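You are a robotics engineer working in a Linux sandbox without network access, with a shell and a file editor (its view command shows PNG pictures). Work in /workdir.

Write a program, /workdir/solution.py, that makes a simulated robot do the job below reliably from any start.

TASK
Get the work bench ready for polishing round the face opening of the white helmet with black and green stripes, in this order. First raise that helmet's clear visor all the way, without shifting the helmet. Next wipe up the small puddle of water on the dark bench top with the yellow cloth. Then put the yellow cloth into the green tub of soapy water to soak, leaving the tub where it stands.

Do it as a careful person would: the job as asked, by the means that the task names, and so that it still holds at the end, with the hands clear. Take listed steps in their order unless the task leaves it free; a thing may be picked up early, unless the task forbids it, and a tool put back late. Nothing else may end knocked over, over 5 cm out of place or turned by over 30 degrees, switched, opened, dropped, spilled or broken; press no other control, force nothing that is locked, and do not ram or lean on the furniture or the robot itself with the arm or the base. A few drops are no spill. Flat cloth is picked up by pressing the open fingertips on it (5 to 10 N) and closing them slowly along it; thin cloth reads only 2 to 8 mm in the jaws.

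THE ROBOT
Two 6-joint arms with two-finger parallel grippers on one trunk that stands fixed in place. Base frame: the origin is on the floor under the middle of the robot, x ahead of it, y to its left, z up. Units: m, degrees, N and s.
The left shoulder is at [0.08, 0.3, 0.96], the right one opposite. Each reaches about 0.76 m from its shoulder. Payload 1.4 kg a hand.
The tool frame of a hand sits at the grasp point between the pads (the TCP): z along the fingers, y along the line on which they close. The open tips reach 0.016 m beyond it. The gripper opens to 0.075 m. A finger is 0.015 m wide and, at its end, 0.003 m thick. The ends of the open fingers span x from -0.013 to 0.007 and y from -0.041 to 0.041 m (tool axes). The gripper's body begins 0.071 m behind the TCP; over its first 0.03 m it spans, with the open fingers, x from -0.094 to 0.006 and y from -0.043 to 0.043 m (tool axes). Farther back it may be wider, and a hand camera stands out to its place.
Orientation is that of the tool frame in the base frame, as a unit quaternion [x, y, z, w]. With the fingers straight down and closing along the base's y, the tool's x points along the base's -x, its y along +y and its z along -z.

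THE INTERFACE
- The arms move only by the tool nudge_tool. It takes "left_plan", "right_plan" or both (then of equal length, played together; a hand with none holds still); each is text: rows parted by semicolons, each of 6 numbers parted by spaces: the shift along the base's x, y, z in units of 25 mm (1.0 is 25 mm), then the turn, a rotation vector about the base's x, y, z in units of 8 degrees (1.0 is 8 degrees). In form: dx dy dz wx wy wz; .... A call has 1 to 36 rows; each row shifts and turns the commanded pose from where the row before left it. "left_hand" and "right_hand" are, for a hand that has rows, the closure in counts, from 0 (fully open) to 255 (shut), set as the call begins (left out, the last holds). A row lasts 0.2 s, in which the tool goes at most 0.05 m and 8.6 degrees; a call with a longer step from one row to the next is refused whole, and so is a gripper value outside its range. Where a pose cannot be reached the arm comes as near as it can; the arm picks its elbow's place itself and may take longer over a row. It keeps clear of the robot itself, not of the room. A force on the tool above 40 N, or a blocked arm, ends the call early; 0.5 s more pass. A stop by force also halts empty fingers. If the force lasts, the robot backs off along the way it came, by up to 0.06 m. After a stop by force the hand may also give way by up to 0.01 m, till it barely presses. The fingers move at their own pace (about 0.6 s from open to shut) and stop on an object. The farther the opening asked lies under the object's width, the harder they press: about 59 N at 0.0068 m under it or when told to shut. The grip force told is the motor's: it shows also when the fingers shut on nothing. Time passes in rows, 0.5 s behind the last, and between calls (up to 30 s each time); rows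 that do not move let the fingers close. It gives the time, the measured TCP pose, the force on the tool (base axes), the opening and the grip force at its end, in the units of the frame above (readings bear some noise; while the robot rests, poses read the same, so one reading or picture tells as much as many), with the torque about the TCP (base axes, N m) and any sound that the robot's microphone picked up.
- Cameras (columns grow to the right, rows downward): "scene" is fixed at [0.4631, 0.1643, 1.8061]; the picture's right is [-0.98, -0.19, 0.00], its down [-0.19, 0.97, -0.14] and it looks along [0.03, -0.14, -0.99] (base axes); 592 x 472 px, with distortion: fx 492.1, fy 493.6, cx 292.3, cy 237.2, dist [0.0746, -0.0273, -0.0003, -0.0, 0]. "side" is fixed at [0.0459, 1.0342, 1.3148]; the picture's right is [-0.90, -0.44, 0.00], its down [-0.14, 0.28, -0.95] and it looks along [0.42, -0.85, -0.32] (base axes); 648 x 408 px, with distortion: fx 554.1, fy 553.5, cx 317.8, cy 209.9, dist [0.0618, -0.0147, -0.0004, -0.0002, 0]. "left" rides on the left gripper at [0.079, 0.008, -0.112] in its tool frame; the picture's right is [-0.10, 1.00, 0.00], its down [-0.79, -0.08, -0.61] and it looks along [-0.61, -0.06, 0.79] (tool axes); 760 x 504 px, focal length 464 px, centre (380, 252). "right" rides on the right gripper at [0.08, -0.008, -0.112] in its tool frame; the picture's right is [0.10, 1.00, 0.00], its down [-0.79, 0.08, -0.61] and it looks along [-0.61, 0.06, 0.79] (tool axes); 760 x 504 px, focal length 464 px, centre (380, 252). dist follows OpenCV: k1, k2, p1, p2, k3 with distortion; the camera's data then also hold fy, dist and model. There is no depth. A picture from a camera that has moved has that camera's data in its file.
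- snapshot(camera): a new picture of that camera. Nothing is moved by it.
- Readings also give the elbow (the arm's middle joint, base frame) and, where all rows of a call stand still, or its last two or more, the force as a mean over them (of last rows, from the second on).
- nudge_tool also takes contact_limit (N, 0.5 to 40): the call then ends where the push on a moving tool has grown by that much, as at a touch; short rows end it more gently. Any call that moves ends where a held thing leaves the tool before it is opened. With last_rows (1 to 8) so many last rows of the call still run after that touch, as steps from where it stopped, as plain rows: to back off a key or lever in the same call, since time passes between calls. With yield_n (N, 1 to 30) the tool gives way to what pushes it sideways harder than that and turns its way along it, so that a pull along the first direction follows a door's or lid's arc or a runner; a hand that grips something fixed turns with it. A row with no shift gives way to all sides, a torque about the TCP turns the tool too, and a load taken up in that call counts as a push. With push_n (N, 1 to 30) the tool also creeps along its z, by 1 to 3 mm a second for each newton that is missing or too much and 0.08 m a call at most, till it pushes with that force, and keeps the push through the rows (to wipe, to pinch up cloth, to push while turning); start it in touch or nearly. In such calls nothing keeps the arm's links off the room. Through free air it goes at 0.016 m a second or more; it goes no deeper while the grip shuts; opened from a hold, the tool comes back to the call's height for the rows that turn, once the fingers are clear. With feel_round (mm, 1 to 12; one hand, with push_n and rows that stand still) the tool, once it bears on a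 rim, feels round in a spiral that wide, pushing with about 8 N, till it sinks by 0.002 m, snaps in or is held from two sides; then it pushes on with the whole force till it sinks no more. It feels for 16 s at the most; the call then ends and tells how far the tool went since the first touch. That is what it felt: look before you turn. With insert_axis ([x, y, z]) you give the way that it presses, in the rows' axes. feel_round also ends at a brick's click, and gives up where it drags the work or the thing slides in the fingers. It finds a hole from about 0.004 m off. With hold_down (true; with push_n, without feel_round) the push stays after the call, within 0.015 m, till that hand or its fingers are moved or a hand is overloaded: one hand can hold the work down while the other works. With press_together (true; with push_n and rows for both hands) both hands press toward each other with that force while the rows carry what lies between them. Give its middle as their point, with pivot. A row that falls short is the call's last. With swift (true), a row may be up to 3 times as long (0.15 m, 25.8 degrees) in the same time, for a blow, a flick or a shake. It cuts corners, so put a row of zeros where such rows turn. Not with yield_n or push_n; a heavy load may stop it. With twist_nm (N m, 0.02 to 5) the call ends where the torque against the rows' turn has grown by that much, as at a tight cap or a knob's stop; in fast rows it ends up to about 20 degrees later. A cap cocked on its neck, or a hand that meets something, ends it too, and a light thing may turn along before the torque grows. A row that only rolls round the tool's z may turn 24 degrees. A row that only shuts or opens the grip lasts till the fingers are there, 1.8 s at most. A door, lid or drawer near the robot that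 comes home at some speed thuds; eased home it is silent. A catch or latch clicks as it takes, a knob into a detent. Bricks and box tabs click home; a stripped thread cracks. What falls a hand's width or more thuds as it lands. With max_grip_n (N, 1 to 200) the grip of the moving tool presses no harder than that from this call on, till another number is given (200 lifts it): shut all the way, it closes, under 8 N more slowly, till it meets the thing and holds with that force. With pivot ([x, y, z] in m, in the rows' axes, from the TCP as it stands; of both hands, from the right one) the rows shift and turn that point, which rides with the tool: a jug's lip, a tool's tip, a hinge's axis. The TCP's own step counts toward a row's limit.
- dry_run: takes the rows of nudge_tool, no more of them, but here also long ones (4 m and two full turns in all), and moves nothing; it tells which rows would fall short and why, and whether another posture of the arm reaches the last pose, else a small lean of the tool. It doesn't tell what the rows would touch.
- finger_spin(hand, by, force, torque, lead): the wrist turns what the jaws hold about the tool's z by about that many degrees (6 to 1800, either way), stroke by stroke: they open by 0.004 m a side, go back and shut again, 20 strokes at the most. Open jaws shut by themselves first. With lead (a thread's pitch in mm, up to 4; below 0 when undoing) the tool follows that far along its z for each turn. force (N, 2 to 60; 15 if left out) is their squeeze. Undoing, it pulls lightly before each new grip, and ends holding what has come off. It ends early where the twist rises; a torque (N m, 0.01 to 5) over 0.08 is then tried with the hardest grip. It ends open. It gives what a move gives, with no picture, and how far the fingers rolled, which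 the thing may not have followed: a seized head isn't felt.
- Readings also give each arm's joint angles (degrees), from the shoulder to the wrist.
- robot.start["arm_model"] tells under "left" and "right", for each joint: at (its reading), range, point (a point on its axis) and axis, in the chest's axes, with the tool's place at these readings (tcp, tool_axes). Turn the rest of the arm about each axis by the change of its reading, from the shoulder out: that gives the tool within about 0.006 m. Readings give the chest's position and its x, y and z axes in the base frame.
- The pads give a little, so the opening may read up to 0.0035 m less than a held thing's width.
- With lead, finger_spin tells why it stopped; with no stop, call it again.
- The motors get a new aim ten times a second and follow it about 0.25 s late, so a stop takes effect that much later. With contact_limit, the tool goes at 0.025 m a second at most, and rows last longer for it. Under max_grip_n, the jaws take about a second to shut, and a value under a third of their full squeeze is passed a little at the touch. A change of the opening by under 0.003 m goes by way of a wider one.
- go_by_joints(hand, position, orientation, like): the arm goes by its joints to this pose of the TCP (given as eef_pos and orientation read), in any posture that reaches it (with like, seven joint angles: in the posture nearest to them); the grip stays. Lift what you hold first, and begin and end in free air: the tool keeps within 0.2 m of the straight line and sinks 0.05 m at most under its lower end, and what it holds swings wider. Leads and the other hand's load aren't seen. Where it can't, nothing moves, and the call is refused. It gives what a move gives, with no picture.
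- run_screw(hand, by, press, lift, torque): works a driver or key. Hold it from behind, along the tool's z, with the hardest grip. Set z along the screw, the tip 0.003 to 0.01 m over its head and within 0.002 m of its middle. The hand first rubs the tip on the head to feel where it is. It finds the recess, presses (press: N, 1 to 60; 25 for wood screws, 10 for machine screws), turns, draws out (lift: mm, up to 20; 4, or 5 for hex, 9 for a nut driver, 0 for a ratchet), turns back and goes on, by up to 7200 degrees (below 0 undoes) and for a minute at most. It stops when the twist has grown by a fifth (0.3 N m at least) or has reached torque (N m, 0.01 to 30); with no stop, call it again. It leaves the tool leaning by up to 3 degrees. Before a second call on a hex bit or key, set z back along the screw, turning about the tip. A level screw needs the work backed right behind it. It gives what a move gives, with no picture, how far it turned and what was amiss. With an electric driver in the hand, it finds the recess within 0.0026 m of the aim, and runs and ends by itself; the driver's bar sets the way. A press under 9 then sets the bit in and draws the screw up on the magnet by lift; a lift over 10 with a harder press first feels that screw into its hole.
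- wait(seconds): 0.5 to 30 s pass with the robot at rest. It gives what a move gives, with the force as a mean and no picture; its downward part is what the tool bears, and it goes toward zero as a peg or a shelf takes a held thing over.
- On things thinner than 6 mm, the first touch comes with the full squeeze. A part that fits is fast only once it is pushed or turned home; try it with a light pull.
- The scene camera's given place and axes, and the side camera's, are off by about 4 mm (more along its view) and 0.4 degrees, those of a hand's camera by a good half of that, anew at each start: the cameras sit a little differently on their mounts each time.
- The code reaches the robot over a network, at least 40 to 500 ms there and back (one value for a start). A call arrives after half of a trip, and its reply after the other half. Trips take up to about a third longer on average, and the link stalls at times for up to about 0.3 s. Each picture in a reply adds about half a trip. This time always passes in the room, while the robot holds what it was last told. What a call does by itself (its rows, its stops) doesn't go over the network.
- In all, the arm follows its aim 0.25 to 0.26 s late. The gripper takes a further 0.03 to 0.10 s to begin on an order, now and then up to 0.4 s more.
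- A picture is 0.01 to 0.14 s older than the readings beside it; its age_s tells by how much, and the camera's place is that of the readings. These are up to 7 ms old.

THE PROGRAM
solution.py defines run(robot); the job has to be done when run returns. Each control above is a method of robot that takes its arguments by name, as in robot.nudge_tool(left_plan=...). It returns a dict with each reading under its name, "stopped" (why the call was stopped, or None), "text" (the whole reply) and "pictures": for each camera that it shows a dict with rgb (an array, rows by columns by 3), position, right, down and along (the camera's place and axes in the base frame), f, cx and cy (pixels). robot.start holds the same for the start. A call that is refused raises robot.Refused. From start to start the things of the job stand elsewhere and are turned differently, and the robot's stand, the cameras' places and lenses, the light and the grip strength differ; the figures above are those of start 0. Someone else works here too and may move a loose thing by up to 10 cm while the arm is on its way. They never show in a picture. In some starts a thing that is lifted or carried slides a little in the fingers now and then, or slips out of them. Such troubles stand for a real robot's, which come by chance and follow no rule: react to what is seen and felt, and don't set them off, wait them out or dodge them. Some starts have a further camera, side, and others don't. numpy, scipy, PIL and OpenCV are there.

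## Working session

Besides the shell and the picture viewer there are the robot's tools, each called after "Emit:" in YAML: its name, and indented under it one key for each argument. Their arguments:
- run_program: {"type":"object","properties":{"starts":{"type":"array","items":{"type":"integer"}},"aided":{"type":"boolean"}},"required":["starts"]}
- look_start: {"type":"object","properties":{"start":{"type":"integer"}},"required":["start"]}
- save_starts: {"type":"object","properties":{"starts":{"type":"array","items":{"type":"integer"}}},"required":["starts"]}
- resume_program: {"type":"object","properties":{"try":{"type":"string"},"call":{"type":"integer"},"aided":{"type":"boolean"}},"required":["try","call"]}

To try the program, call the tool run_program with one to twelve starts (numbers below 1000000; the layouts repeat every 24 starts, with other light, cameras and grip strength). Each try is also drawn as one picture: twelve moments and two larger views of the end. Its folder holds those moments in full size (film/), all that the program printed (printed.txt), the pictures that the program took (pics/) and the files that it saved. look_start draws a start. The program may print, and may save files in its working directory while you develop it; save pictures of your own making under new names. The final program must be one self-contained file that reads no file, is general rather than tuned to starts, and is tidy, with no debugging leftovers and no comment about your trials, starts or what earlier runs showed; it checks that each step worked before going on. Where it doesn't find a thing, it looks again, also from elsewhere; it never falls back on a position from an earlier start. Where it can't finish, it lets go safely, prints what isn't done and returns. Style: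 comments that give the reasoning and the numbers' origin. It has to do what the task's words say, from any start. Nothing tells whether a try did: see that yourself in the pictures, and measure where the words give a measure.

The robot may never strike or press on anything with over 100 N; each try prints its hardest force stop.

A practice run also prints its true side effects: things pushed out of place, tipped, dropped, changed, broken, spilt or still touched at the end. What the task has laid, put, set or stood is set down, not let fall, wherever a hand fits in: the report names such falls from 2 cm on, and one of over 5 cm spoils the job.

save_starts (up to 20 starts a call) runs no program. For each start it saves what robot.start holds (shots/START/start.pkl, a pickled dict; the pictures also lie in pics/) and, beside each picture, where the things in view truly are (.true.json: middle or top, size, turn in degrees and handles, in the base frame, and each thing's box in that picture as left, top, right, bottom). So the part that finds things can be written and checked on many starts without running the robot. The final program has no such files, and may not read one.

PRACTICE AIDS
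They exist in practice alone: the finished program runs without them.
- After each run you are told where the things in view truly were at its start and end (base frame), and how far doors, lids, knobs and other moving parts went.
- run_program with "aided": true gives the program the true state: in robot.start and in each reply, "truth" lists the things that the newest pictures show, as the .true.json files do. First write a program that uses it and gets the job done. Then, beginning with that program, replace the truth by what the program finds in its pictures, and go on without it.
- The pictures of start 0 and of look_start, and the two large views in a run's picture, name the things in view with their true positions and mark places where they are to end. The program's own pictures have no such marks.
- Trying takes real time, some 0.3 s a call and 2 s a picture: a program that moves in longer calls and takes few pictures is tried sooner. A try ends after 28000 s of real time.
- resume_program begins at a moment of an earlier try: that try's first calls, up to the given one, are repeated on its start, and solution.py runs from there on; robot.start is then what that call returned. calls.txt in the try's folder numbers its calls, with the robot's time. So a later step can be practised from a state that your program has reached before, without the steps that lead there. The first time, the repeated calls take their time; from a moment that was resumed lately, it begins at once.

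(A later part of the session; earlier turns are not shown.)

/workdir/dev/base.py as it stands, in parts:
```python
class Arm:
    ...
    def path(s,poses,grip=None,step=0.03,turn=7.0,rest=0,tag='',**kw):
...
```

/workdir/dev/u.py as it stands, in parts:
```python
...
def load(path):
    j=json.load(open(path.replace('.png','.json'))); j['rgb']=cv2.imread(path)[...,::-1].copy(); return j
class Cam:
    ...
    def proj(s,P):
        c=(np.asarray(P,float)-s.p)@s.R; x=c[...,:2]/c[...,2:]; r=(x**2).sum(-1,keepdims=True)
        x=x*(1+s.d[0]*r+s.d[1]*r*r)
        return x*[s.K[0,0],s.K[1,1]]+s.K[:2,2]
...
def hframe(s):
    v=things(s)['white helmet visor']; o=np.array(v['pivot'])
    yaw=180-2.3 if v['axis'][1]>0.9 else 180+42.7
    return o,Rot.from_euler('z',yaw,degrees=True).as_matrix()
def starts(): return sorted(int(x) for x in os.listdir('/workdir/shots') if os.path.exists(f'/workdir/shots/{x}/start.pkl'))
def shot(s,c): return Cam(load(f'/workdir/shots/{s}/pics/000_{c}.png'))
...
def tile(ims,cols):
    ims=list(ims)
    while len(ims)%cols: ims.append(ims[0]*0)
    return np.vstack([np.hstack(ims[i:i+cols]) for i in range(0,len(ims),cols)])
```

Emit:
run_program:
  starts: [3,1,12,13]
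  aided: true

```text
start 3: the program ran to its end; ended at 32 s after 39 calls; force stops 0; side effects: none; picture: runs/008_start3/film.png
truly, at the start (base frame, m): white helmet visor middle [0.794, 0.115, 0.887], turned to 19.8 degrees (shut 0.0, open 75.0); yellow polishing cloth middle [0.513, 0.243, 0.753]; green tub middle [0.439, -0.077, 0.814], turned -173.0 degrees; grey helmet visor middle [0.638, 0.493, 0.86], turned to -0.0 degrees (shut 0.0, open 75.0); grey buffing cloth middle [0.717, -0.204, 0.759]; chin strap ring middle [0.701, 0.445, 0.755], turned -90.0 degrees; paper cup middle [0.747, 0.299, 0.781], turned -68.0 degrees; orange applicator sponge middle [0.662, 0.058, 0.762]; grey helmet middle [0.638, 0.579, 0.879], turned 0.0 degrees; grey helmet right vent slider middle [0.584, 0.681, 0.957], slid to -0.0 (shut 0.0, open 0.009); black and yellow helmet middle [0.478, -0.459, 0.483], turned 180.0 degrees; yellow glue pack middle [0.831, -0.192, 0.881], turned -88.0 degrees; black and yellow helmet visor middle [0.478, -0.365, 0.453], turned to -0.0 degrees (shut 0.0, open 75.0)
truly, at the end (base frame, m): white helmet visor middle [0.858, 0.108, 0.969], turned to 73.0 degrees (shut 0.0, open 75.0); yellow polishing cloth middle [0.513, 0.243, 0.753]; green tub middle [0.439, -0.077, 0.814], turned -173.0 degrees; orange applicator sponge middle [0.662, 0.058, 0.762]; paper cup middle [0.747, 0.299, 0.781], turned -68.0 degrees; grey buffing cloth middle [0.717, -0.204, 0.759]; white helmet middle [0.915, 0.107, 0.881], turned -91.0 degrees; grey work mat middle [0.876, 0.158, 0.751]; grey helmet visor middle [0.638, 0.493, 0.86], turned to -0.0 degrees (shut 0.0, open 75.0); white helmet left chin strap middle [0.92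, 0.071, 0.768]; white helmet right chin strap middle [0.923, 0.144, 0.768]; yellow glue pack middle [0.831, -0.192, 0.881], turned -88.0 degrees; chin strap ring middle [0.701, 0.445, 0.755], turned -90.0 degrees; cork sanding block middle [0.839, -0.13, 0.772], turned -87.0 degrees; spray button middle [0.954, -0.058, 0.896], slid to -0.0 (shut 0.0, open 0.005); brown compound tub lid middle [0.873, -0.187, 0.86], turned -90.0 degrees
truly, parts that move: white helmet visor turns from 0 (shut) to 75 (open) degrees: 19.8 at the start, 19.8 to 73.4 on the way, 73 at the end; grey helmet visor turns from 0 (shut) to 75 (open) degrees: -0 at the start, -0 to -0 on the way, -0 at the end; grey helmet right vent slider slides from 0 (shut) to 9 (open) mm: -0 at the start, -0 to -0 on the way, -0 at the end; black and yellow helmet visor turns from 0 (shut) to 75 (open) degrees: -0 at the start, -0 to -0 on the way, -0 at the end; spray button slides from 0 (shut) to 5 (open) mm: -0 at the start, -0 to -0 on the way, -0 at the end; white helmet left vent slider slides from 0 (shut) to 9 (open) mm: -0 at the start, -0 to -0 on the way, 0 at the end; white helmet right vent slider slides from 0 (shut) to 9 (open) mm: -0 at the start, -0 to -0 on the way, -0 at the end
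02, 0.11, 0.881], -92.0, 0)
 l t 17.0 at [0.7214 0.1122 0.9407] err [ -8.5  -3.1 -31.8] [ 0.9  4.7 -1.1] F [-6.3, 1.7, -2.5] gap 0.0 35.2  
     lift60 (51.0, [0.915, 0.106, 0.876]) ([0.915, 0.106, 0.881], -91.0, 0)
 l t 18.5 at [0.7387 0.1119 0.9835] err [ -6.8  -2.8 -13. ] [ 0.7  2.7 -0.7] F [-13.1, 1.8, -1.6] gap 0.0 34.9  
     lift68 (64.1, [0.915, 0.106, 0.876]) ([0.915, 0.106, 0.881], -91.0, 0)
 l t 19.6 at [0.7425 0.1122 0.9898] err [ -6.4  -3.1 -16.3] [ 0.7  3.  -0.5] F [-9.4, 2.2, -2.4] gap 0.0 35.2  
     lift71 (66.1, [0.915, 0.106, 0.876]) ([0.915, 0.106, 0.881], -91.0, 0)
 l t 20.6 at [0.7449 0.1121 0.995 ] err [ -6.5  -3.6 -17.3] [ 0.9  3.1 -0.5] F [-9.2, 0.8, -2.2] gap 0.0 35.1  
     lift73 (67.6, [0.915, 0.106, 0.876]) ([0.915, 0.106, 0.881], -91.0, 0)
 l t 21.5 at [0.7483 0.1117 1.0042] err [ -5.7  -4.3 -14.2] [ 0.8  2.7 -0.5] F [-9.9, 1.0, -3.0] gap 0.0 35.3  
     lift75 (70.3, [0.915, 0.107, 0.876]) ([0.915, 0.107, 0.881], -91.0, 0)
 l t 22.5 at [0.7507 0.1121 1.0074] err [ -5.5  -4.2 -15.4] [ 0.7  2.9 -0.6] F [-17.8, 2.6, -3.9] gap 0.0 35.2  
     lift76.5 (71.5, [0.915, 0.107, 0.876]) ([0.915, 0.106, 0.881], -91.0, 0)
 l t 23.5 at [0.7544 0.1118 1.022 ] err [-4.  -4.7 -5.2] [ 0.4  1.4 -0.5] F [-6.4, 0.3, -1.3] gap 0.0 35.2  
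     lift78 (73.4, [0.915, 0.106, 0.876]) ([0.915, 0.106, 0.881], -91.0, 0)
 l t 24.6 at [0.7572 0.114  1.0196] err [-1.2 -2.5  7.4] [ 0.2 -0.3 -0.3] F [2.7, -1.0, 1.0] gap 0.0 35.0  
     down (73.4, [0.915, 0.106, 0.876]) ([0.915, 0.106, 0.881], -91.0, 0)
 l t 25.7 at [0.714  0.1255 1.0226] err [ 1.1 -2.7 -6.7] [ 0.3  0.8 -0.1] F [11.7, -1.7, 0.8] gap 0.0 35.0  
     back (73.0, [0.914, 0.107, 0.876]) ([0.915, 0.107, 0.881], -91.0, 0)
 l t 26.9 at [0.6696 0.137  1.0104] err [ 2.3 -2.8 -6. ] [ 0.2  0.8 -0. ] F [10.1, -2.6, 0.3] gap 0.0 35.2  
     back2 (73.0, [0.914, 0.107, 0.876]) ([0.915, 0.107, 0.881], -91.0, 0)
 l t 28.6 at [0.5458 0.1536 1.0244] err [ 2.3 -0.8 -1.6] [ 0.3  0.4 -0.3] F [6.2, -0.1, 0.7] gap 0.0 35.0  
     far2 (73.0, [0.914, 0.107, 0.876]) ([0.915, 0.107, 0.881], -91.0, 0)
skip [0.45, -0.05, 0.25]
skip [0.36, 0, 0.3]
skip [0.42, 0.14, 0.2]
skip [0.42, -0.15, 0.2]
 l t 31.9 at [0.5883 0.1235 0.9666] err [-0.5  0.7  3.4] [-0.7 -0.2  0.3] F [-9.0, 5.7, -2.6] gap 0.0749 0.0  
     after (73.0, [0.914, 0.107, 0.876]) ([0.915, 0.107, 0.881], -91.0, 0)
     end (73.0, [0.914, 0.107, 0.876]) ([0.915, 0.107, 0.881], -91.0, 0)
     end (73.0, [0.914, 0.107, 0.876]) ([0.915, 0.107, 0.881], -91.0, 0)

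start 1: the program ran to its end; ended at 47 s after 51 calls; force stops 0; side effects: none; picture: runs/008_start1/film.png
truly, at the start (base frame, m): white helmet visor middle [0.48, 0.642, 0.887], turned to 19.8 degrees (shut 0.0, open 75.0); yellow polishing cloth middle [0.191, 0.535, 0.753]; green tub middle [0.305, 0.107, 0.814], turned 94.0 degrees; paper cup middle [0.317, 0.74, 0.781], turned -23.0 degrees; grey helmet visor middle [0.103, 0.8, 0.86], turned to -0.0 degrees (shut 0.0, open 75.0); chin strap ring middle [0.181, 0.811, 0.755], turned -45.0 degrees; tissue scrap middle [0.305, 0.789, 0.754]; orange applicator sponge middle [0.427, 0.509, 0.762]; grey helmet middle [0.042, 0.86, 0.879], turned 45.0 degrees; grey work mat middle [0.508, 0.731, 0.751]; red helmet chin strap middle [0.211, 0.962, 0.761]; white helmet right chin strap middle [0.542, 0.753, 0.768]; white helmet middle [0.56, 0.716, 0.881], turned -47.0 degrees; white helmet right vent slider middle [0.554, 0.792, 0.996], slid to -0.0 (shut 0.0, open 0.009); red helmet visor middle [0.268, 1.044, 0.935], turned to 39.6 degrees (shut 0.0, open 75.0)
truly, at the end (base frame, m): white helmet visor middle [0.522, 0.682, 0.967], turned to 70.4 degrees (shut 0.0, open 75.0); yellow polishing cloth middle [0.191, 0.535, 0.753]; green tub middle [0.305, 0.107, 0.814], turned 94.0 degrees; orange applicator sponge middle [0.427, 0.509, 0.762]; paper cup middle [0.317, 0.74, 0.781], turned -23.0 degrees; white helmet middle [0.567, 0.722, 0.881], turned -48.0 degrees; grey work mat middle [0.508, 0.731, 0.751]; white helmet left vent slider middle [0.642, 0.709, 0.996], slid to -0.0 (shut 0.0, open 0.009); white helmet left chin strap middle [0.597, 0.699, 0.768]; white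 helmet right vent slider middle [0.561, 0.798, 0.996], slid to -0.0 (shut 0.0, open 0.009); white helmet right chin strap middle [0.547, 0.755, 0.768]; yellow glue pack middle [0.724, 0.451, 0.881], turned -43.0 degrees; grey helmet visor middle [0.103, 0.8, 0.86], turned to -0.0 degrees (shut 0.0, open 75.0); cork sanding block middle [0.685, 0.501, 0.772], turned -42.0 degrees; grey buffing cloth middle [0.651, 0.363, 0.759]; cotton swab middle [0.697, 0.496, 0.789], turned -47.0 degrees
truly, parts that move: white helmet visor turns from 0 (shut) to 75 (open) degrees: 19.8 at the start, 19.8 to 70.4 on the way, 70.4 at the end; grey helmet visor turns from 0 (shut) to 75 (open) degrees: -0 at the start, -0 to -0 on the way, -0 at the end; white helmet right vent slider slides from 0 (shut) to 9 (open) mm: -0 at the start, -0 to -0 on the way, -0 at the end; red helmet visor turns from 0 (shut) to 75 (open) degrees: 39.6 at the start, 39.6 to 39.6 on the way, 39.6 at the end; white helmet left vent slider slides from 0 (shut) to 9 (open) mm: -0 at the start, -0 to -0 on the way, -0 at the end; spray button slides from 0 (shut) to 5 (open) mm: -0 at the start, -0 to -0 on the way, -0 at the end
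0.0001 37.9  
     lift71 (63.5, [0.566, 0.722, 0.876]) ([0.567, 0.722, 0.881], -48.0, 0)
 l t 27.7 at [0.4459 0.606  0.9902] err [ -3.6  -6.5 -22.1] [-2.5  2.4 -0.4] F [-1.4, -1.5, -5.4] gap 0.0001 38.2  
     lift73 (64.6, [0.566, 0.722, 0.876]) ([0.567, 0.722, 0.881], -48.0, 0)
 l t 28.8 at [0.4482 0.6096 0.9967] err [ -2.9  -5.  -21.7] [-2.4  2.4 -0.2] F [-0.5, -0.5, -3.7] gap 0.0001 37.7  
     lift75 (66.8, [0.566, 0.722, 0.876]) ([0.567, 0.722, 0.881], -48.0, 0)
 l t 29.9 at [0.4494 0.6106 1.0011] err [ -3.   -5.7 -21.7] [-2.4  2.4 -0.2] F [-1.2, -0.2, -4.6] gap 0.0001 38.3  
     lift76.5 (67.9, [0.566, 0.722, 0.876]) ([0.567, 0.722, 0.881], -48.0, 0)
 l t 30.9 at [0.4503 0.6128 1.0068] err [ -3.5  -5.3 -20.4] [-2.2  2.3 -0.2] F [0.4, 2.0, -3.5] gap 0.0001 37.8  
     lift78 (69.4, [0.566, 0.722, 0.876]) ([0.567, 0.722, 0.881], -48.0, 0)
 l t 32.2 at [0.4518 0.6134 1.0093] err [-2.  -4.7 -2.9] [-0.9  1.2 -0.3] F [0.0, 1.7, 2.1] gap 0.0001 37.8  
     down (70.4, [0.566, 0.722, 0.876]) ([0.567, 0.722, 0.881], -48.0, 0)
 l t 33.5 at [0.4151 0.5941 1.0309] err [ 1.7 -0.   1.6] [ 0.2 -0.1  0.4] F [3.8, 3.8, 0.6] gap 0.0001 38.0  
     back (70.4, [0.566, 0.722, 0.876]) ([0.567, 0.722, 0.881], -48.0, 0)
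 l t 34.7 at [0.3737 0.5702 1.0136] err [ 0.7  0.1 -2.8] [-0.7  0.5  0.3] F [3.9, 4.7, 1.5] gap 0.0001 38.8  
     back2 (70.4, [0.566, 0.722, 0.876]) ([0.567, 0.722, 0.881], -48.0, 0)
 l t 36.7 at [0.2753 0.4935 1.0297] err [0.2 0.6 3.7] [ 0.7 -0.2  0.2] F [2.4, 1.4, 0.4] gap 0.0001 38.4  
     far2 (70.4, [0.566, 0.722, 0.876]) ([0.567, 0.722, 0.881], -48.0, 0)
 l t 40.3 at [0.2954 0.517  1.0637] err [ 0.2 -1.1 -1. ] [-0.2 -0.8  0.2] F [-3.9, -2.6, -5.0] gap 0.0751 0.1  
     after (70.4, [0.566, 0.722, 0.876]) ([0.567, 0.722, 0.881], -48.0, 0)
skip [0.36, 0, 0.3]
 l t 42.0 at [0.4007 0.439  1.0253] err [-2.9 -3.2 -2.2] [-0.1 -0.1 -0.4] F [-7.8, -0.2, -4.9] gap 0.0751 0.0  
     after (70.4, [0.566, 0.722, 0.876]) ([0.567, 0.722, 0.881], -48.0, 0)
 l t 44.5 at [0.2684 0.5856 1.0272] err [-1.5 -0.2 -0.7] [-0.2  0.3  0.4] F [1.4, 1.4, 0.7] gap 0.0751 0.0  
     after (70.4, [0.566, 0.722, 0.876]) ([0.567, 0.722, 0.881], -48.0, 0)
 l t 46.5 at [0.3289 0.5023 0.964 ] err [-0.7 -0.4  0.8] [-0.4  0.3 -0.4] F [2.0, 2.8, 4.3] gap 0.0751 0.1  
     after (70.4, [0.566, 0.722, 0.876]) ([0.567, 0.722, 0.881], -48.0, 0)
     end (70.4, [0.566, 0.722, 0.876]) ([0.567, 0.722, 0.881], -48.0, 0)
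     end (70.4, [0.566, 0.722, 0.876]) ([0.567, 0.722, 0.881], -48.0, 0)

start 12: the program ran to its end; ended at 33 s after 39 calls; force stops 0; side effects: none; picture: runs/008_start12/film.png
truly, at the start (base frame, m): white helmet visor middle [0.794, 0.065, 0.887], turned to 19.8 degrees (shut 0.0, open 75.0); yellow polishing cloth middle [0.513, 0.193, 0.753]; green tub middle [0.468, -0.183, 0.814], turned -146.0 degrees; grey helmet visor middle [0.638, 0.443, 0.86], turned to -0.0 degrees (shut 0.0, open 75.0); grey helmet middle [0.638, 0.529, 0.879], turned 0.0 degrees; grey buffing cloth middle [0.717, -0.254, 0.759]; chin strap ring middle [0.701, 0.395, 0.755], turned -90.0 degrees; paper cup middle [0.747, 0.249, 0.781], turned -68.0 degrees; tissue scrap middle [0.774, 0.292, 0.754]; orange applicator sponge middle [0.662, 0.008, 0.762]; yellow glue pack middle [0.831, -0.242, 0.881], turned -88.0 degrees
truly, at the end (base frame, m): white helmet visor middle [0.861, 0.058, 0.97], turned to 73.8 degrees (shut 0.0, open 75.0); yellow polishing cloth middle [0.513, 0.193, 0.753]; green tub middle [0.468, -0.183, 0.814], turned -146.0 degrees; orange applicator sponge middle [0.662, 0.008, 0.762]; paper cup middle [0.747, 0.249, 0.781], turned -68.0 degrees; grey buffing cloth middle [0.717, -0.254, 0.759]; tissue scrap middle [0.774, 0.292, 0.754]; white helmet middle [0.916, 0.057, 0.881], turned -91.0 degrees; grey work mat middle [0.876, 0.108, 0.751]; white helmet right vent slider middle [0.964, 0.116, 0.996], slid to -0.0 (shut 0.0, open 0.009); white helmet left vent slider middle [0.961, -0.004, 0.996], slid to -0.0 (shut 0.0, open 0.009); grey helmet visor middle [0.638, 0.443, 0.86], turned to -0.0 degrees (shut 0.0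, open 75.0); white helmet left chin strap middle [0.921, 0.021, 0.768]; white helmet right chin strap middle [0.924, 0.094, 0.768]; yellow glue pack middle [0.831, -0.242, 0.881], turned -88.0 degrees; cork sanding block middle [0.839, -0.18, 0.772], turned -87.0 degrees
truly, parts that move: white helmet visor turns from 0 (shut) to 75 (open) degrees: 19.8 at the start, 19.8 to 73.8 on the way, 73.8 at the end; grey helmet visor turns from 0 (shut) to 75 (open) degrees: -0 at the start, -0 to -0 on the way, -0 at the end; white helmet right vent slider slides from 0 (shut) to 9 (open) mm: -0 at the start, -0 to -0 on the way, -0 at the end; white helmet left vent slider slides from 0 (shut) to 9 (open) mm: -0 at the start, -0 to -0 on the way, -0 at the end; spray button slides from 0 (shut) to 5 (open) mm: -0 at the start, -0 to -0 on the way, -0 at the end
[0.7219 0.0608 0.9434] err [ -8.   -4.5 -29.1] [ 1.5  4.2 -0.4] F [-12.0, 3.6, -2.6] gap 0.0001 38.4  
     lift60 (49.9, [0.915, 0.057, 0.876]) ([0.916, 0.057, 0.881], -91.0, 0)
 l t 18.9 at [0.7401 0.061  0.9845] err [ -5.4  -3.7 -12. ] [ 0.5  2.4 -0.3] F [-18.3, 7.9, -2.7] gap 0.0001 38.7  
     lift68 (62.8, [0.915, 0.057, 0.876]) ([0.916, 0.057, 0.881], -91.0, 0)
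 l t 19.9 at [0.7444 0.0612 0.9923] err [ -4.5  -4.1 -13.8] [ 0.5  2.7 -0.3] F [-11.4, 4.9, -3.3] gap 0.0001 38.6  
     lift71 (65.2, [0.915, 0.057, 0.876]) ([0.916, 0.057, 0.881], -91.0, 0)
 l t 20.8 at [0.7465 0.0612 0.9956] err [ -4.9  -4.5 -16.7] [ 0.6  3.  -0.4] F [-16.6, 6.6, -3.9] gap 0.0001 38.2  
     lift73 (66.3, [0.915, 0.057, 0.876]) ([0.916, 0.057, 0.881], -91.0, 0)
 l t 21.6 at [0.7502 0.0614 1.0034] err [ -3.8  -4.6 -15. ] [ 0.4  2.7 -0.5] F [2.6, -1.8, -0.8] gap 0.0001 38.0  
     lift75 (68.7, [0.915, 0.057, 0.876]) ([0.916, 0.057, 0.881], -91.0, 0)
 l t 22.5 at [0.7524 0.0623 1.017 ] err [-3.8 -4.  -5.8] [-0.1  1.7 -0.5] F [-6.5, 1.5, 1.4] gap 0.0001 38.4  
     lift76.5 (70.8, [0.915, 0.057, 0.876]) ([0.916, 0.057, 0.881], -91.0, 0)
 l t 23.4 at [0.7519 0.0631 1.013 ] err [ -6.5  -3.4 -14.2] [ 0.2  2.2 -0.4] F [-4.4, 1.8, -0.2] gap 0.0001 38.2  
     lift78 (71.6, [0.915, 0.057, 0.876]) ([0.916, 0.057, 0.881], -91.0, 0)
 l t 24.4 at [0.7557 0.0622 0.9965] err [ -2.7  -4.3 -15.7] [ 0.2  1.4 -0.5] F [12.7, -4.8, -0.3] gap 0.0001 38.3  
     down (73.8, [0.915, 0.057, 0.876]) ([0.916, 0.057, 0.881], -91.0, 0)
 l t 25.5 at [0.7125 0.0796 1.0118] err [ -0.4   1.4 -17.5] [ 0.4  1.4 -0.1] F [6.4, -2.4, -0.9] gap 0.0001 38.5  
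     back (73.8, [0.915, 0.057, 0.876]) ([0.916, 0.057, 0.881], -91.0, 0)
 l t 26.6 at [0.668  0.0902 1.0072] err [ 0.7  0.4 -9.2] [ 0.4  0.7 -0.2] F [7.2, -3.9, 0.3] gap 0.0001 38.3  
     back2 (73.8, [0.915, 0.057, 0.876]) ([0.916, 0.057, 0.881], -91.0, 0)
 l t 28.5 at [0.5437 0.1057 1.0194] err [ 0.2  1.3 -6.6] [ 0.6  0.7 -0.2] F [7.1, -3.3, 0.5] gap 0.0001 38.4  
     far2 (73.8, [0.915, 0.057, 0.876]) ([0.916, 0.057, 0.881], -91.0, 0)
skip [0.45, -0.05, 0.25]
skip [0.36, 0, 0.3]
skip [0.42, 0.14, 0.2]
skip [0.42, -0.15, 0.2]
 l t 32.6 at [0.5843 0.0702 0.965 ] err [-4.7 -2.6  1.8] [ 0.  -0.2 -0.6] F [-6.8, 5.1, -2.3] gap 0.0751 0.1  
     after (73.8, [0.915, 0.057, 0.876]) ([0.916, 0.057, 0.881], -91.0, 0)
     end (73.8, [0.915, 0.057, 0.876]) ([0.916, 0.057, 0.881], -91.0, 0)
     end (73.8, [0.915, 0.057, 0.876]) ([0.916, 0.057, 0.881], -91.0, 0)

start 13: the program ran to its end; ended at 67 s after 51 calls; force stops 0; side effects: none; picture: runs/008_start13/film.png
truly, at the start (base frame, m): white helmet visor middle [0.551, 0.642, 0.887], turned to 19.8 degrees (shut 0.0, open 75.0); yellow polishing cloth middle [0.262, 0.535, 0.753]; green tub middle [0.443, 0.054, 0.814], turned 125.0 degrees; grey helmet visor middle [0.173, 0.8, 0.86], turned to -0.0 degrees (shut 0.0, open 75.0); chin strap ring middle [0.252, 0.811, 0.755], turned -45.0 degrees; paper cup middle [0.388, 0.74, 0.781], turned -23.0 degrees; grey helmet middle [0.113, 0.86, 0.879], turned 45.0 degrees; orange applicator sponge middle [0.498, 0.509, 0.762]; red helmet chin strap middle [0.282, 0.962, 0.761]; grey work mat middle [0.578, 0.731, 0.751]
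truly, at the end (base frame, m): white helmet visor middle [0.596, 0.682, 0.965], turned to 69.4 degrees (shut 0.0, open 75.0); yellow polishing cloth middle [0.262, 0.535, 0.753]; green tub middle [0.443, 0.054, 0.814], turned 125.0 degrees; orange applicator sponge middle [0.498, 0.509, 0.762]; paper cup middle [0.388, 0.74, 0.781], turned -23.0 degrees; grey work mat middle [0.578, 0.731, 0.751]; white helmet middle [0.642, 0.724, 0.881], turned -47.0 degrees; white helmet left vent slider middle [0.717, 0.712, 0.996], slid to -0.0 (shut 0.0, open 0.009); white helmet left chin strap middle [0.671, 0.702, 0.768]; white helmet right vent slider middle [0.636, 0.8, 0.996], slid to -0.0 (shut 0.0, open 0.009); white helmet right chin strap middle [0.622, 0.756, 0.768]; yellow glue pack middle [0.794, 0.451, 0.881], turned -43.0 degrees; grey helmet visor middle [0.173, 0.8, 0.86], turned to -0.0 degrees (shut 0.0, open 75.0); cork sanding block middle [0.755, 0.501, 0.772], turned -42.0 degrees; grey buffing cloth middle [0.722, 0.363, 0.759]; chin strap ring middle [0.252, 0.811, 0.755], turned -45.0 degrees
truly, parts that move: white helmet visor turns from 0 (shut) to 75 (open) degrees: 19.8 at the start, 19.8 to 69.4 on the way, 69.4 at the end; grey helmet visor turns from 0 (shut) to 75 (open) degrees: -0 at the start, -0 to -0 on the way, -0 at the end; white helmet right vent slider slides from 0 (shut) to 9 (open) mm: -0 at the start, -0 to -0 on the way, -0 at the end; white helmet left vent slider slides from 0 (shut) to 9 (open) mm: -0 at the start, -0 to -0 on the way, -0 at the end; spray button slides from 0 (shut) to 5 (open) mm: -0 at the start, -0 to -0 on the way, -0 at the end
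0.3] F [-3.6, -4.5, -3.3] gap 0.0 44.5  
     lift71 (62.3, [0.642, 0.724, 0.876]) ([0.642, 0.724, 0.881], -47.0, 0)
 l t 38.0 at [0.5175 0.606  0.9874] err [ -3.   -6.5 -24.9] [-2.3  2.9 -0.3] F [-0.8, -1.8, -3.7] gap 0.0 44.7  
     lift73 (63.7, [0.642, 0.724, 0.876]) ([0.642, 0.724, 0.881], -47.0, 0)
 l t 39.8 at [0.5196 0.6086 0.994 ] err [ -2.5  -6.  -24.4] [-2.3  2.8 -0.2] F [2.1, 1.0, -4.4] gap 0.0 44.7  
     lift75 (65.6, [0.642, 0.724, 0.876]) ([0.642, 0.724, 0.881], -47.0, 0)
 l t 41.5 at [0.521  0.6099 0.9977] err [ -2.4  -6.4 -25.1] [-2.3  3.  -0.2] F [-0.7, -2.4, -4.7] gap 0.0 44.3  
     lift76.5 (66.8, [0.642, 0.724, 0.876]) ([0.642, 0.724, 0.881], -47.0, 0)
 l t 43.5 at [0.5226 0.6117 1.0025] err [ -2.2  -6.4 -24.7] [-2.3  2.9 -0.2] F [-2.2, -4.1, -4.4] gap 0.0 44.7  
     lift78 (68.3, [0.642, 0.724, 0.876]) ([0.642, 0.724, 0.881], -47.0, 0)
 l t 45.5 at [0.5234 0.613  1.0054] err [-1.4 -5.1 -6.8] [-1.4  1.7 -0.3] F [0.3, -1.9, 1.3] gap 0.0 44.4  
     down (69.4, [0.642, 0.724, 0.876]) ([0.642, 0.724, 0.881], -47.0, 0)
 l t 47.7 at [0.485  0.5927 1.0245] err [ 0.6 -1.4 -4.8] [-0.6  0.6  0.2] F [5.3, 3.7, 0.4] gap 0.0 44.6  
     back (69.4, [0.642, 0.724, 0.876]) ([0.642, 0.724, 0.881], -47.0, 0)
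 l t 49.7 at [0.4443 0.5709 1.0132] err [ 0.3  0.8 -3.2] [-0.6  0.4  0.3] F [3.8, 3.6, 1.4] gap 0.0 45.3  
     back2 (69.4, [0.642, 0.724, 0.876]) ([0.642, 0.724, 0.881], -47.0, 0)
 l t 52.4 at [0.3481 0.4933 1.0308] err [2.  0.4 4.8] [ 0.3 -0.5  0.2] F [3.0, 2.3, 1.1] gap 0.0 44.7  
     far2 (69.4, [0.642, 0.724, 0.876]) ([0.642, 0.724, 0.881], -47.0, 0)
 l t 56.7 at [0.3648 0.5167 1.0656] err [-1.4 -1.4  0.9] [-0.3 -0.4  0.2] F [-5.5, -3.1, -5.8] gap 0.075 0.0  
     after (69.4, [0.642, 0.724, 0.876]) ([0.642, 0.724, 0.881], -47.0, 0)
skip [0.36, 0, 0.3]
 l t 59.2 at [0.4744 0.4415 1.0299] err [-0.2 -0.7  2.4] [-0.1 -0.5 -0.3] F [-6.1, -0.8, -3.6] gap 0.075 0.1  
     after (69.4, [0.642, 0.724, 0.876]) ([0.642, 0.724, 0.881], -47.0, 0)
 l t 62.5 at [0.3404 0.5849 1.0263] err [-0.5 -0.9 -1.6] [-0.6  0.6  0.1] F [3.5, 3.5, 2.0] gap 0.075 0.1  
     after (69.4, [0.642, 0.724, 0.876]) ([0.642, 0.724, 0.881], -47.0, 0)
 l t 65.0 at [0.4019 0.5018 0.9622] err [ 1.3 -0.9 -1. ] [-0.4  0.6 -0.5] F [5.0, 3.3, 1.1] gap 0.075 0.1  
     after (69.4, [0.642, 0.724, 0.876]) ([0.642, 0.724, 0.881], -47.0, 0)
     end (69.4, [0.642, 0.724, 0.876]) ([0.642, 0.724, 0.881], -47.0, 0)
     end (69.4, [0.642, 0.724, 0.876]) ([0.642, 0.724, 0.881], -47.0, 0)
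```

```bash
cd /workdir; for d in runs/008*; do echo $d; grep -E "^     (lift|in|down|far2)|skip|short|Error" $d/printed.txt | sed 's/^ *//' | awk '{printf "%s | ", $0} END {print ""}' | sed 's/(\[[^)]*\], -*[0-9.]*, \([0-9]\))/t\1/g'; done; grep -B1 "  lift" runs/008_start1/printed.txt | grep " l t" | cut -c1-90
```

```text
runs/008_start1
skip [0.36, 0, 0.3] | in (19.8, [0.56, 0.715, 0.876]) t0 | lift30 (22.7, [0.56, 0.715, 0.876]) t0 | lift45 (34.9, [0.56, 0.716, 0.876]) t0 | lift60 (51.0, [0.566, 0.722, 0.876]) t0 | lift68 (61.1, [0.566, 0.722, 0.876]) t0 | lift71 (63.5, [0.566, 0.722, 0.876]) t0 | lift73 (64.6, [0.566, 0.722, 0.876]) t0 | lift75 (66.8, [0.566, 0.722, 0.876]) t0 | lift76.5 (67.9, [0.566, 0.722, 0.876]) t0 | lift78 (69.4, [0.566, 0.722, 0.876]) t0 | down (70.4, [0.566, 0.722, 0.876]) t0 | far2 (70.4, [0.566, 0.722, 0.876]) t0 | skip [0.36, 0, 0.3] | 
runs/008_start12
skip [0.45, -0.05, 0.25] | skip [0.36, 0, 0.3] | skip [0.42, 0.14, 0.2] | skip [0.42, -0.15, 0.2] | in (19.8, [0.902, 0.06, 0.876]) t0 | lift30 (21.5, [0.902, 0.06, 0.876]) t0 | lift45 (29.1, [0.902, 0.06, 0.876]) t0 | lift60 (49.9, [0.915, 0.057, 0.876]) t0 | lift68 (62.8, [0.915, 0.057, 0.876]) t0 | lift71 (65.2, [0.915, 0.057, 0.876]) t0 | lift73 (66.3, [0.915, 0.057, 0.876]) t0 | lift75 (68.7, [0.915, 0.057, 0.876]) t0 | lift76.5 (70.8, [0.915, 0.057, 0.876]) t0 | lift78 (71.6, [0.915, 0.057, 0.876]) t0 | down (73.8, [0.915, 0.057, 0.876]) t0 | far2 (73.8, [0.915, 0.057, 0.876]) t0 | skip [0.45, -0.05, 0.25] | skip [0.36, 0, 0.3] | skip [0.42, 0.14, 0.2] | skip [0.42, -0.15, 0.2] | 
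runs/008_start13
skip [0.36, 0, 0.3] | in (19.8, [0.631, 0.715, 0.876]) t0 | lift30 (22.4, [0.631, 0.715, 0.876]) t0 | lift45 (32.8, [0.631, 0.716, 0.876]) t0 | lift60 (48.2, [0.642, 0.724, 0.876]) t0 | lift68 (59.6, [0.642, 0.724, 0.876]) t0 | lift71 (62.3, [0.642, 0.724, 0.876]) t0 | lift73 (63.7, [0.642, 0.724, 0.876]) t0 | lift75 (65.6, [0.642, 0.724, 0.876]) t0 | lift76.5 (66.8, [0.642, 0.724, 0.876]) t0 | lift78 (68.3, [0.642, 0.724, 0.876]) t0 | down (69.4, [0.642, 0.724, 0.876]) t0 | far2 (69.4, [0.642, 0.724, 0.876]) t0 | skip [0.36, 0, 0.3] | 
runs/008_start3
skip [0.45, -0.05, 0.25] | skip [0.36, 0, 0.3] | skip [0.42, 0.14, 0.2] | skip [0.42, -0.15, 0.2] | in (19.8, [0.902, 0.11, 0.876]) t0 | lift30 (23.3, [0.902, 0.11, 0.876]) t0 | lift45 (31.8, [0.902, 0.11, 0.876]) t0 | lift60 (51.0, [0.915, 0.106, 0.876]) t0 | lift68 (64.1, [0.915, 0.106, 0.876]) t0 | lift71 (66.1, [0.915, 0.106, 0.876]) t0 | lift73 (67.6, [0.915, 0.106, 0.876]) t0 | lift75 (70.3, [0.915, 0.107, 0.876]) t0 | lift76.5 (71.5, [0.915, 0.107, 0.876]) t0 | lift78 (73.4, [0.915, 0.106, 0.876]) t0 | down (73.4, [0.915, 0.106, 0.876]) t0 | far2 (73.0, [0.914, 0.107, 0.876]) t0 | skip [0.45, -0.05, 0.25] | skip [0.36, 0, 0.3] | skip [0.42, 0.14, 0.2] | skip [0.42, -0.15, 0.2] | 
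 l t 19.2 at [0.412  0.5742 0.8536] err [ -3.8  -5.6 -15.8] [-2.1  2.3 -0.1] F [1.1, 2.6, 
 l t 21.4 at [0.4108 0.5744 0.8973] err [ -9.4  -9.4 -25.3] [-3.4  3.4  0.2] F [-0.6, -0.1
 l t 23.7 at [0.4276 0.5898 0.9513] err [ -6.9  -7.3 -21.2] [-2.6  2.7 -0.2] F [-0.2, 0.4,
 l t 25.4 at [0.4413 0.6016 0.9791] err [ -4.7  -6.1 -17.4] [-1.9  2.  -0.3] F [-3.8, -2.4
 l t 26.6 at [0.4443 0.6046 0.9861] err [ -3.7  -5.8 -20. ] [-2.1  2.2 -0.4] F [0.2, 0.4, 
 l t 27.7 at [0.4459 0.606  0.9902] err [ -3.6  -6.5 -22.1] [-2.5  2.4 -0.4] F [-1.4, -1.5
 l t 28.8 at [0.4482 0.6096 0.9967] err [ -2.9  -5.  -21.7] [-2.4  2.4 -0.2] F [-0.5, -0.5
 l t 29.9 at [0.4494 0.6106 1.0011] err [ -3.   -5.7 -21.7] [-2.4  2.4 -0.2] F [-1.2, -0.2
 l t 30.9 at [0.4503 0.6128 1.0068] err [ -3.5  -5.3 -20.4] [-2.2  2.3 -0.2] F [0.4, 2.0, 
```

```bash
cd /workdir/dev; cat > hdata.py <<'E'
from u import *
def wb(rgb):
    a=rgb.astype(np.float32); s=a[::4,::4].reshape(-1,3); g=np.ones(3)
    s=s[(s.min(1)>25)&(s.max(1)<245)]
    for tol in (.5,.2,.1):
        t=s*g; m=(t.max(1)-t.min(1))<tol*t.mean(1); mean=s[m].mean(0); g=mean.mean()/mean
    return a*g.astype(np.float32)
def views():
    V=[]
    for s in starts():
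        o,R=hframe(s)
        for c in ('scene','side'):
            if os.path.exists(f'/workdir/shots/{s}/pics/000_{c}.png'): V.append(dict(name=f'{s}{c}',cam=shot(s,c),o=o,R=R,hand=False,visor=19.8,exact=True))
    for d in sorted(glob.glob('/workdir/runs/*/log.pkl')):
        if int(d.split('/')[3][:3])<8: continue
        L=pickle.load(open(d,'rb'))
        if not isinstance(L,list) or 'piv0' not in L[0]: continue
        for i,e in enumerate(L):
            if not e['visor']: continue
            v=e['visor']; o=np.array(v['pivot']); hy=e['hy']
            moved=np.linalg.norm(o-e['piv0'])>.0015
            if moved: hy=np.degrees(np.arctan2(v['axis'][0],-v['axis'][1]))
            V.append(dict(name=d.split('/')[3]+'_%d'%i+e['tag'],cam=Cam(e['pic']),o=o,R=Rot.from_euler('z',hy,degrees=True).as_matrix(),hand=e['cam'] in('left','right'),visor=v['now'],tcp=e['pose'][0],tR=e['pose'][1],exact=not moved,tag=e['tag']))
    return V
E
cat > t4.py <<'E'
from hdata import *
V=views(); print(len(V))
phi,psi=np.meshgrid(np.radians(np.arange(160,-10,-1.)),np.radians(np.arange(-85,86,1.)),indexing='ij')
D=np.stack([np.cos(psi)*np.cos(phi),np.sin(psi),np.cos(psi)*np.sin(phi)],-1)
ax=np.array([.142,.120,.135]); P=D/np.linalg.norm(D/ax,axis=-1,keepdims=True); N=P/ax**2; N/=np.linalg.norm(N,axis=-1,keepdims=True)
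ims=[]
for v in [v for v in V if v['name'] in('1scene','3scene','7scene','9scene','10scene','11scene','12scene','13scene','0side','5side','1side','19side')]+[v for v in V if v.get('tag') in('before','far','pre')][:12]:
    W=v['o']+P@v['R'].T; uv=v['cam'].proj(W).astype(np.float32); d=v['cam'].p-W; d/=np.linalg.norm(d,axis=-1,keepdims=True)
    im=cv2.remap(wb(v['cam'].rgb)[...,::-1],uv[...,0],uv[...,1],cv2.INTER_LINEAR)*((d*(N@v['R'].T)).sum(-1)>.2)[...,None]
    im=cv2.resize(np.clip(im,0,255).astype(np.uint8),None,fx=1.6,fy=1.6); cv2.putText(im,v['name'],(2,12),0,.45,(0,0,255)); ims.append(im)
cv2.imwrite('z.png',tile(ims,6))
E
python3 t4.py
```

```text
132
```

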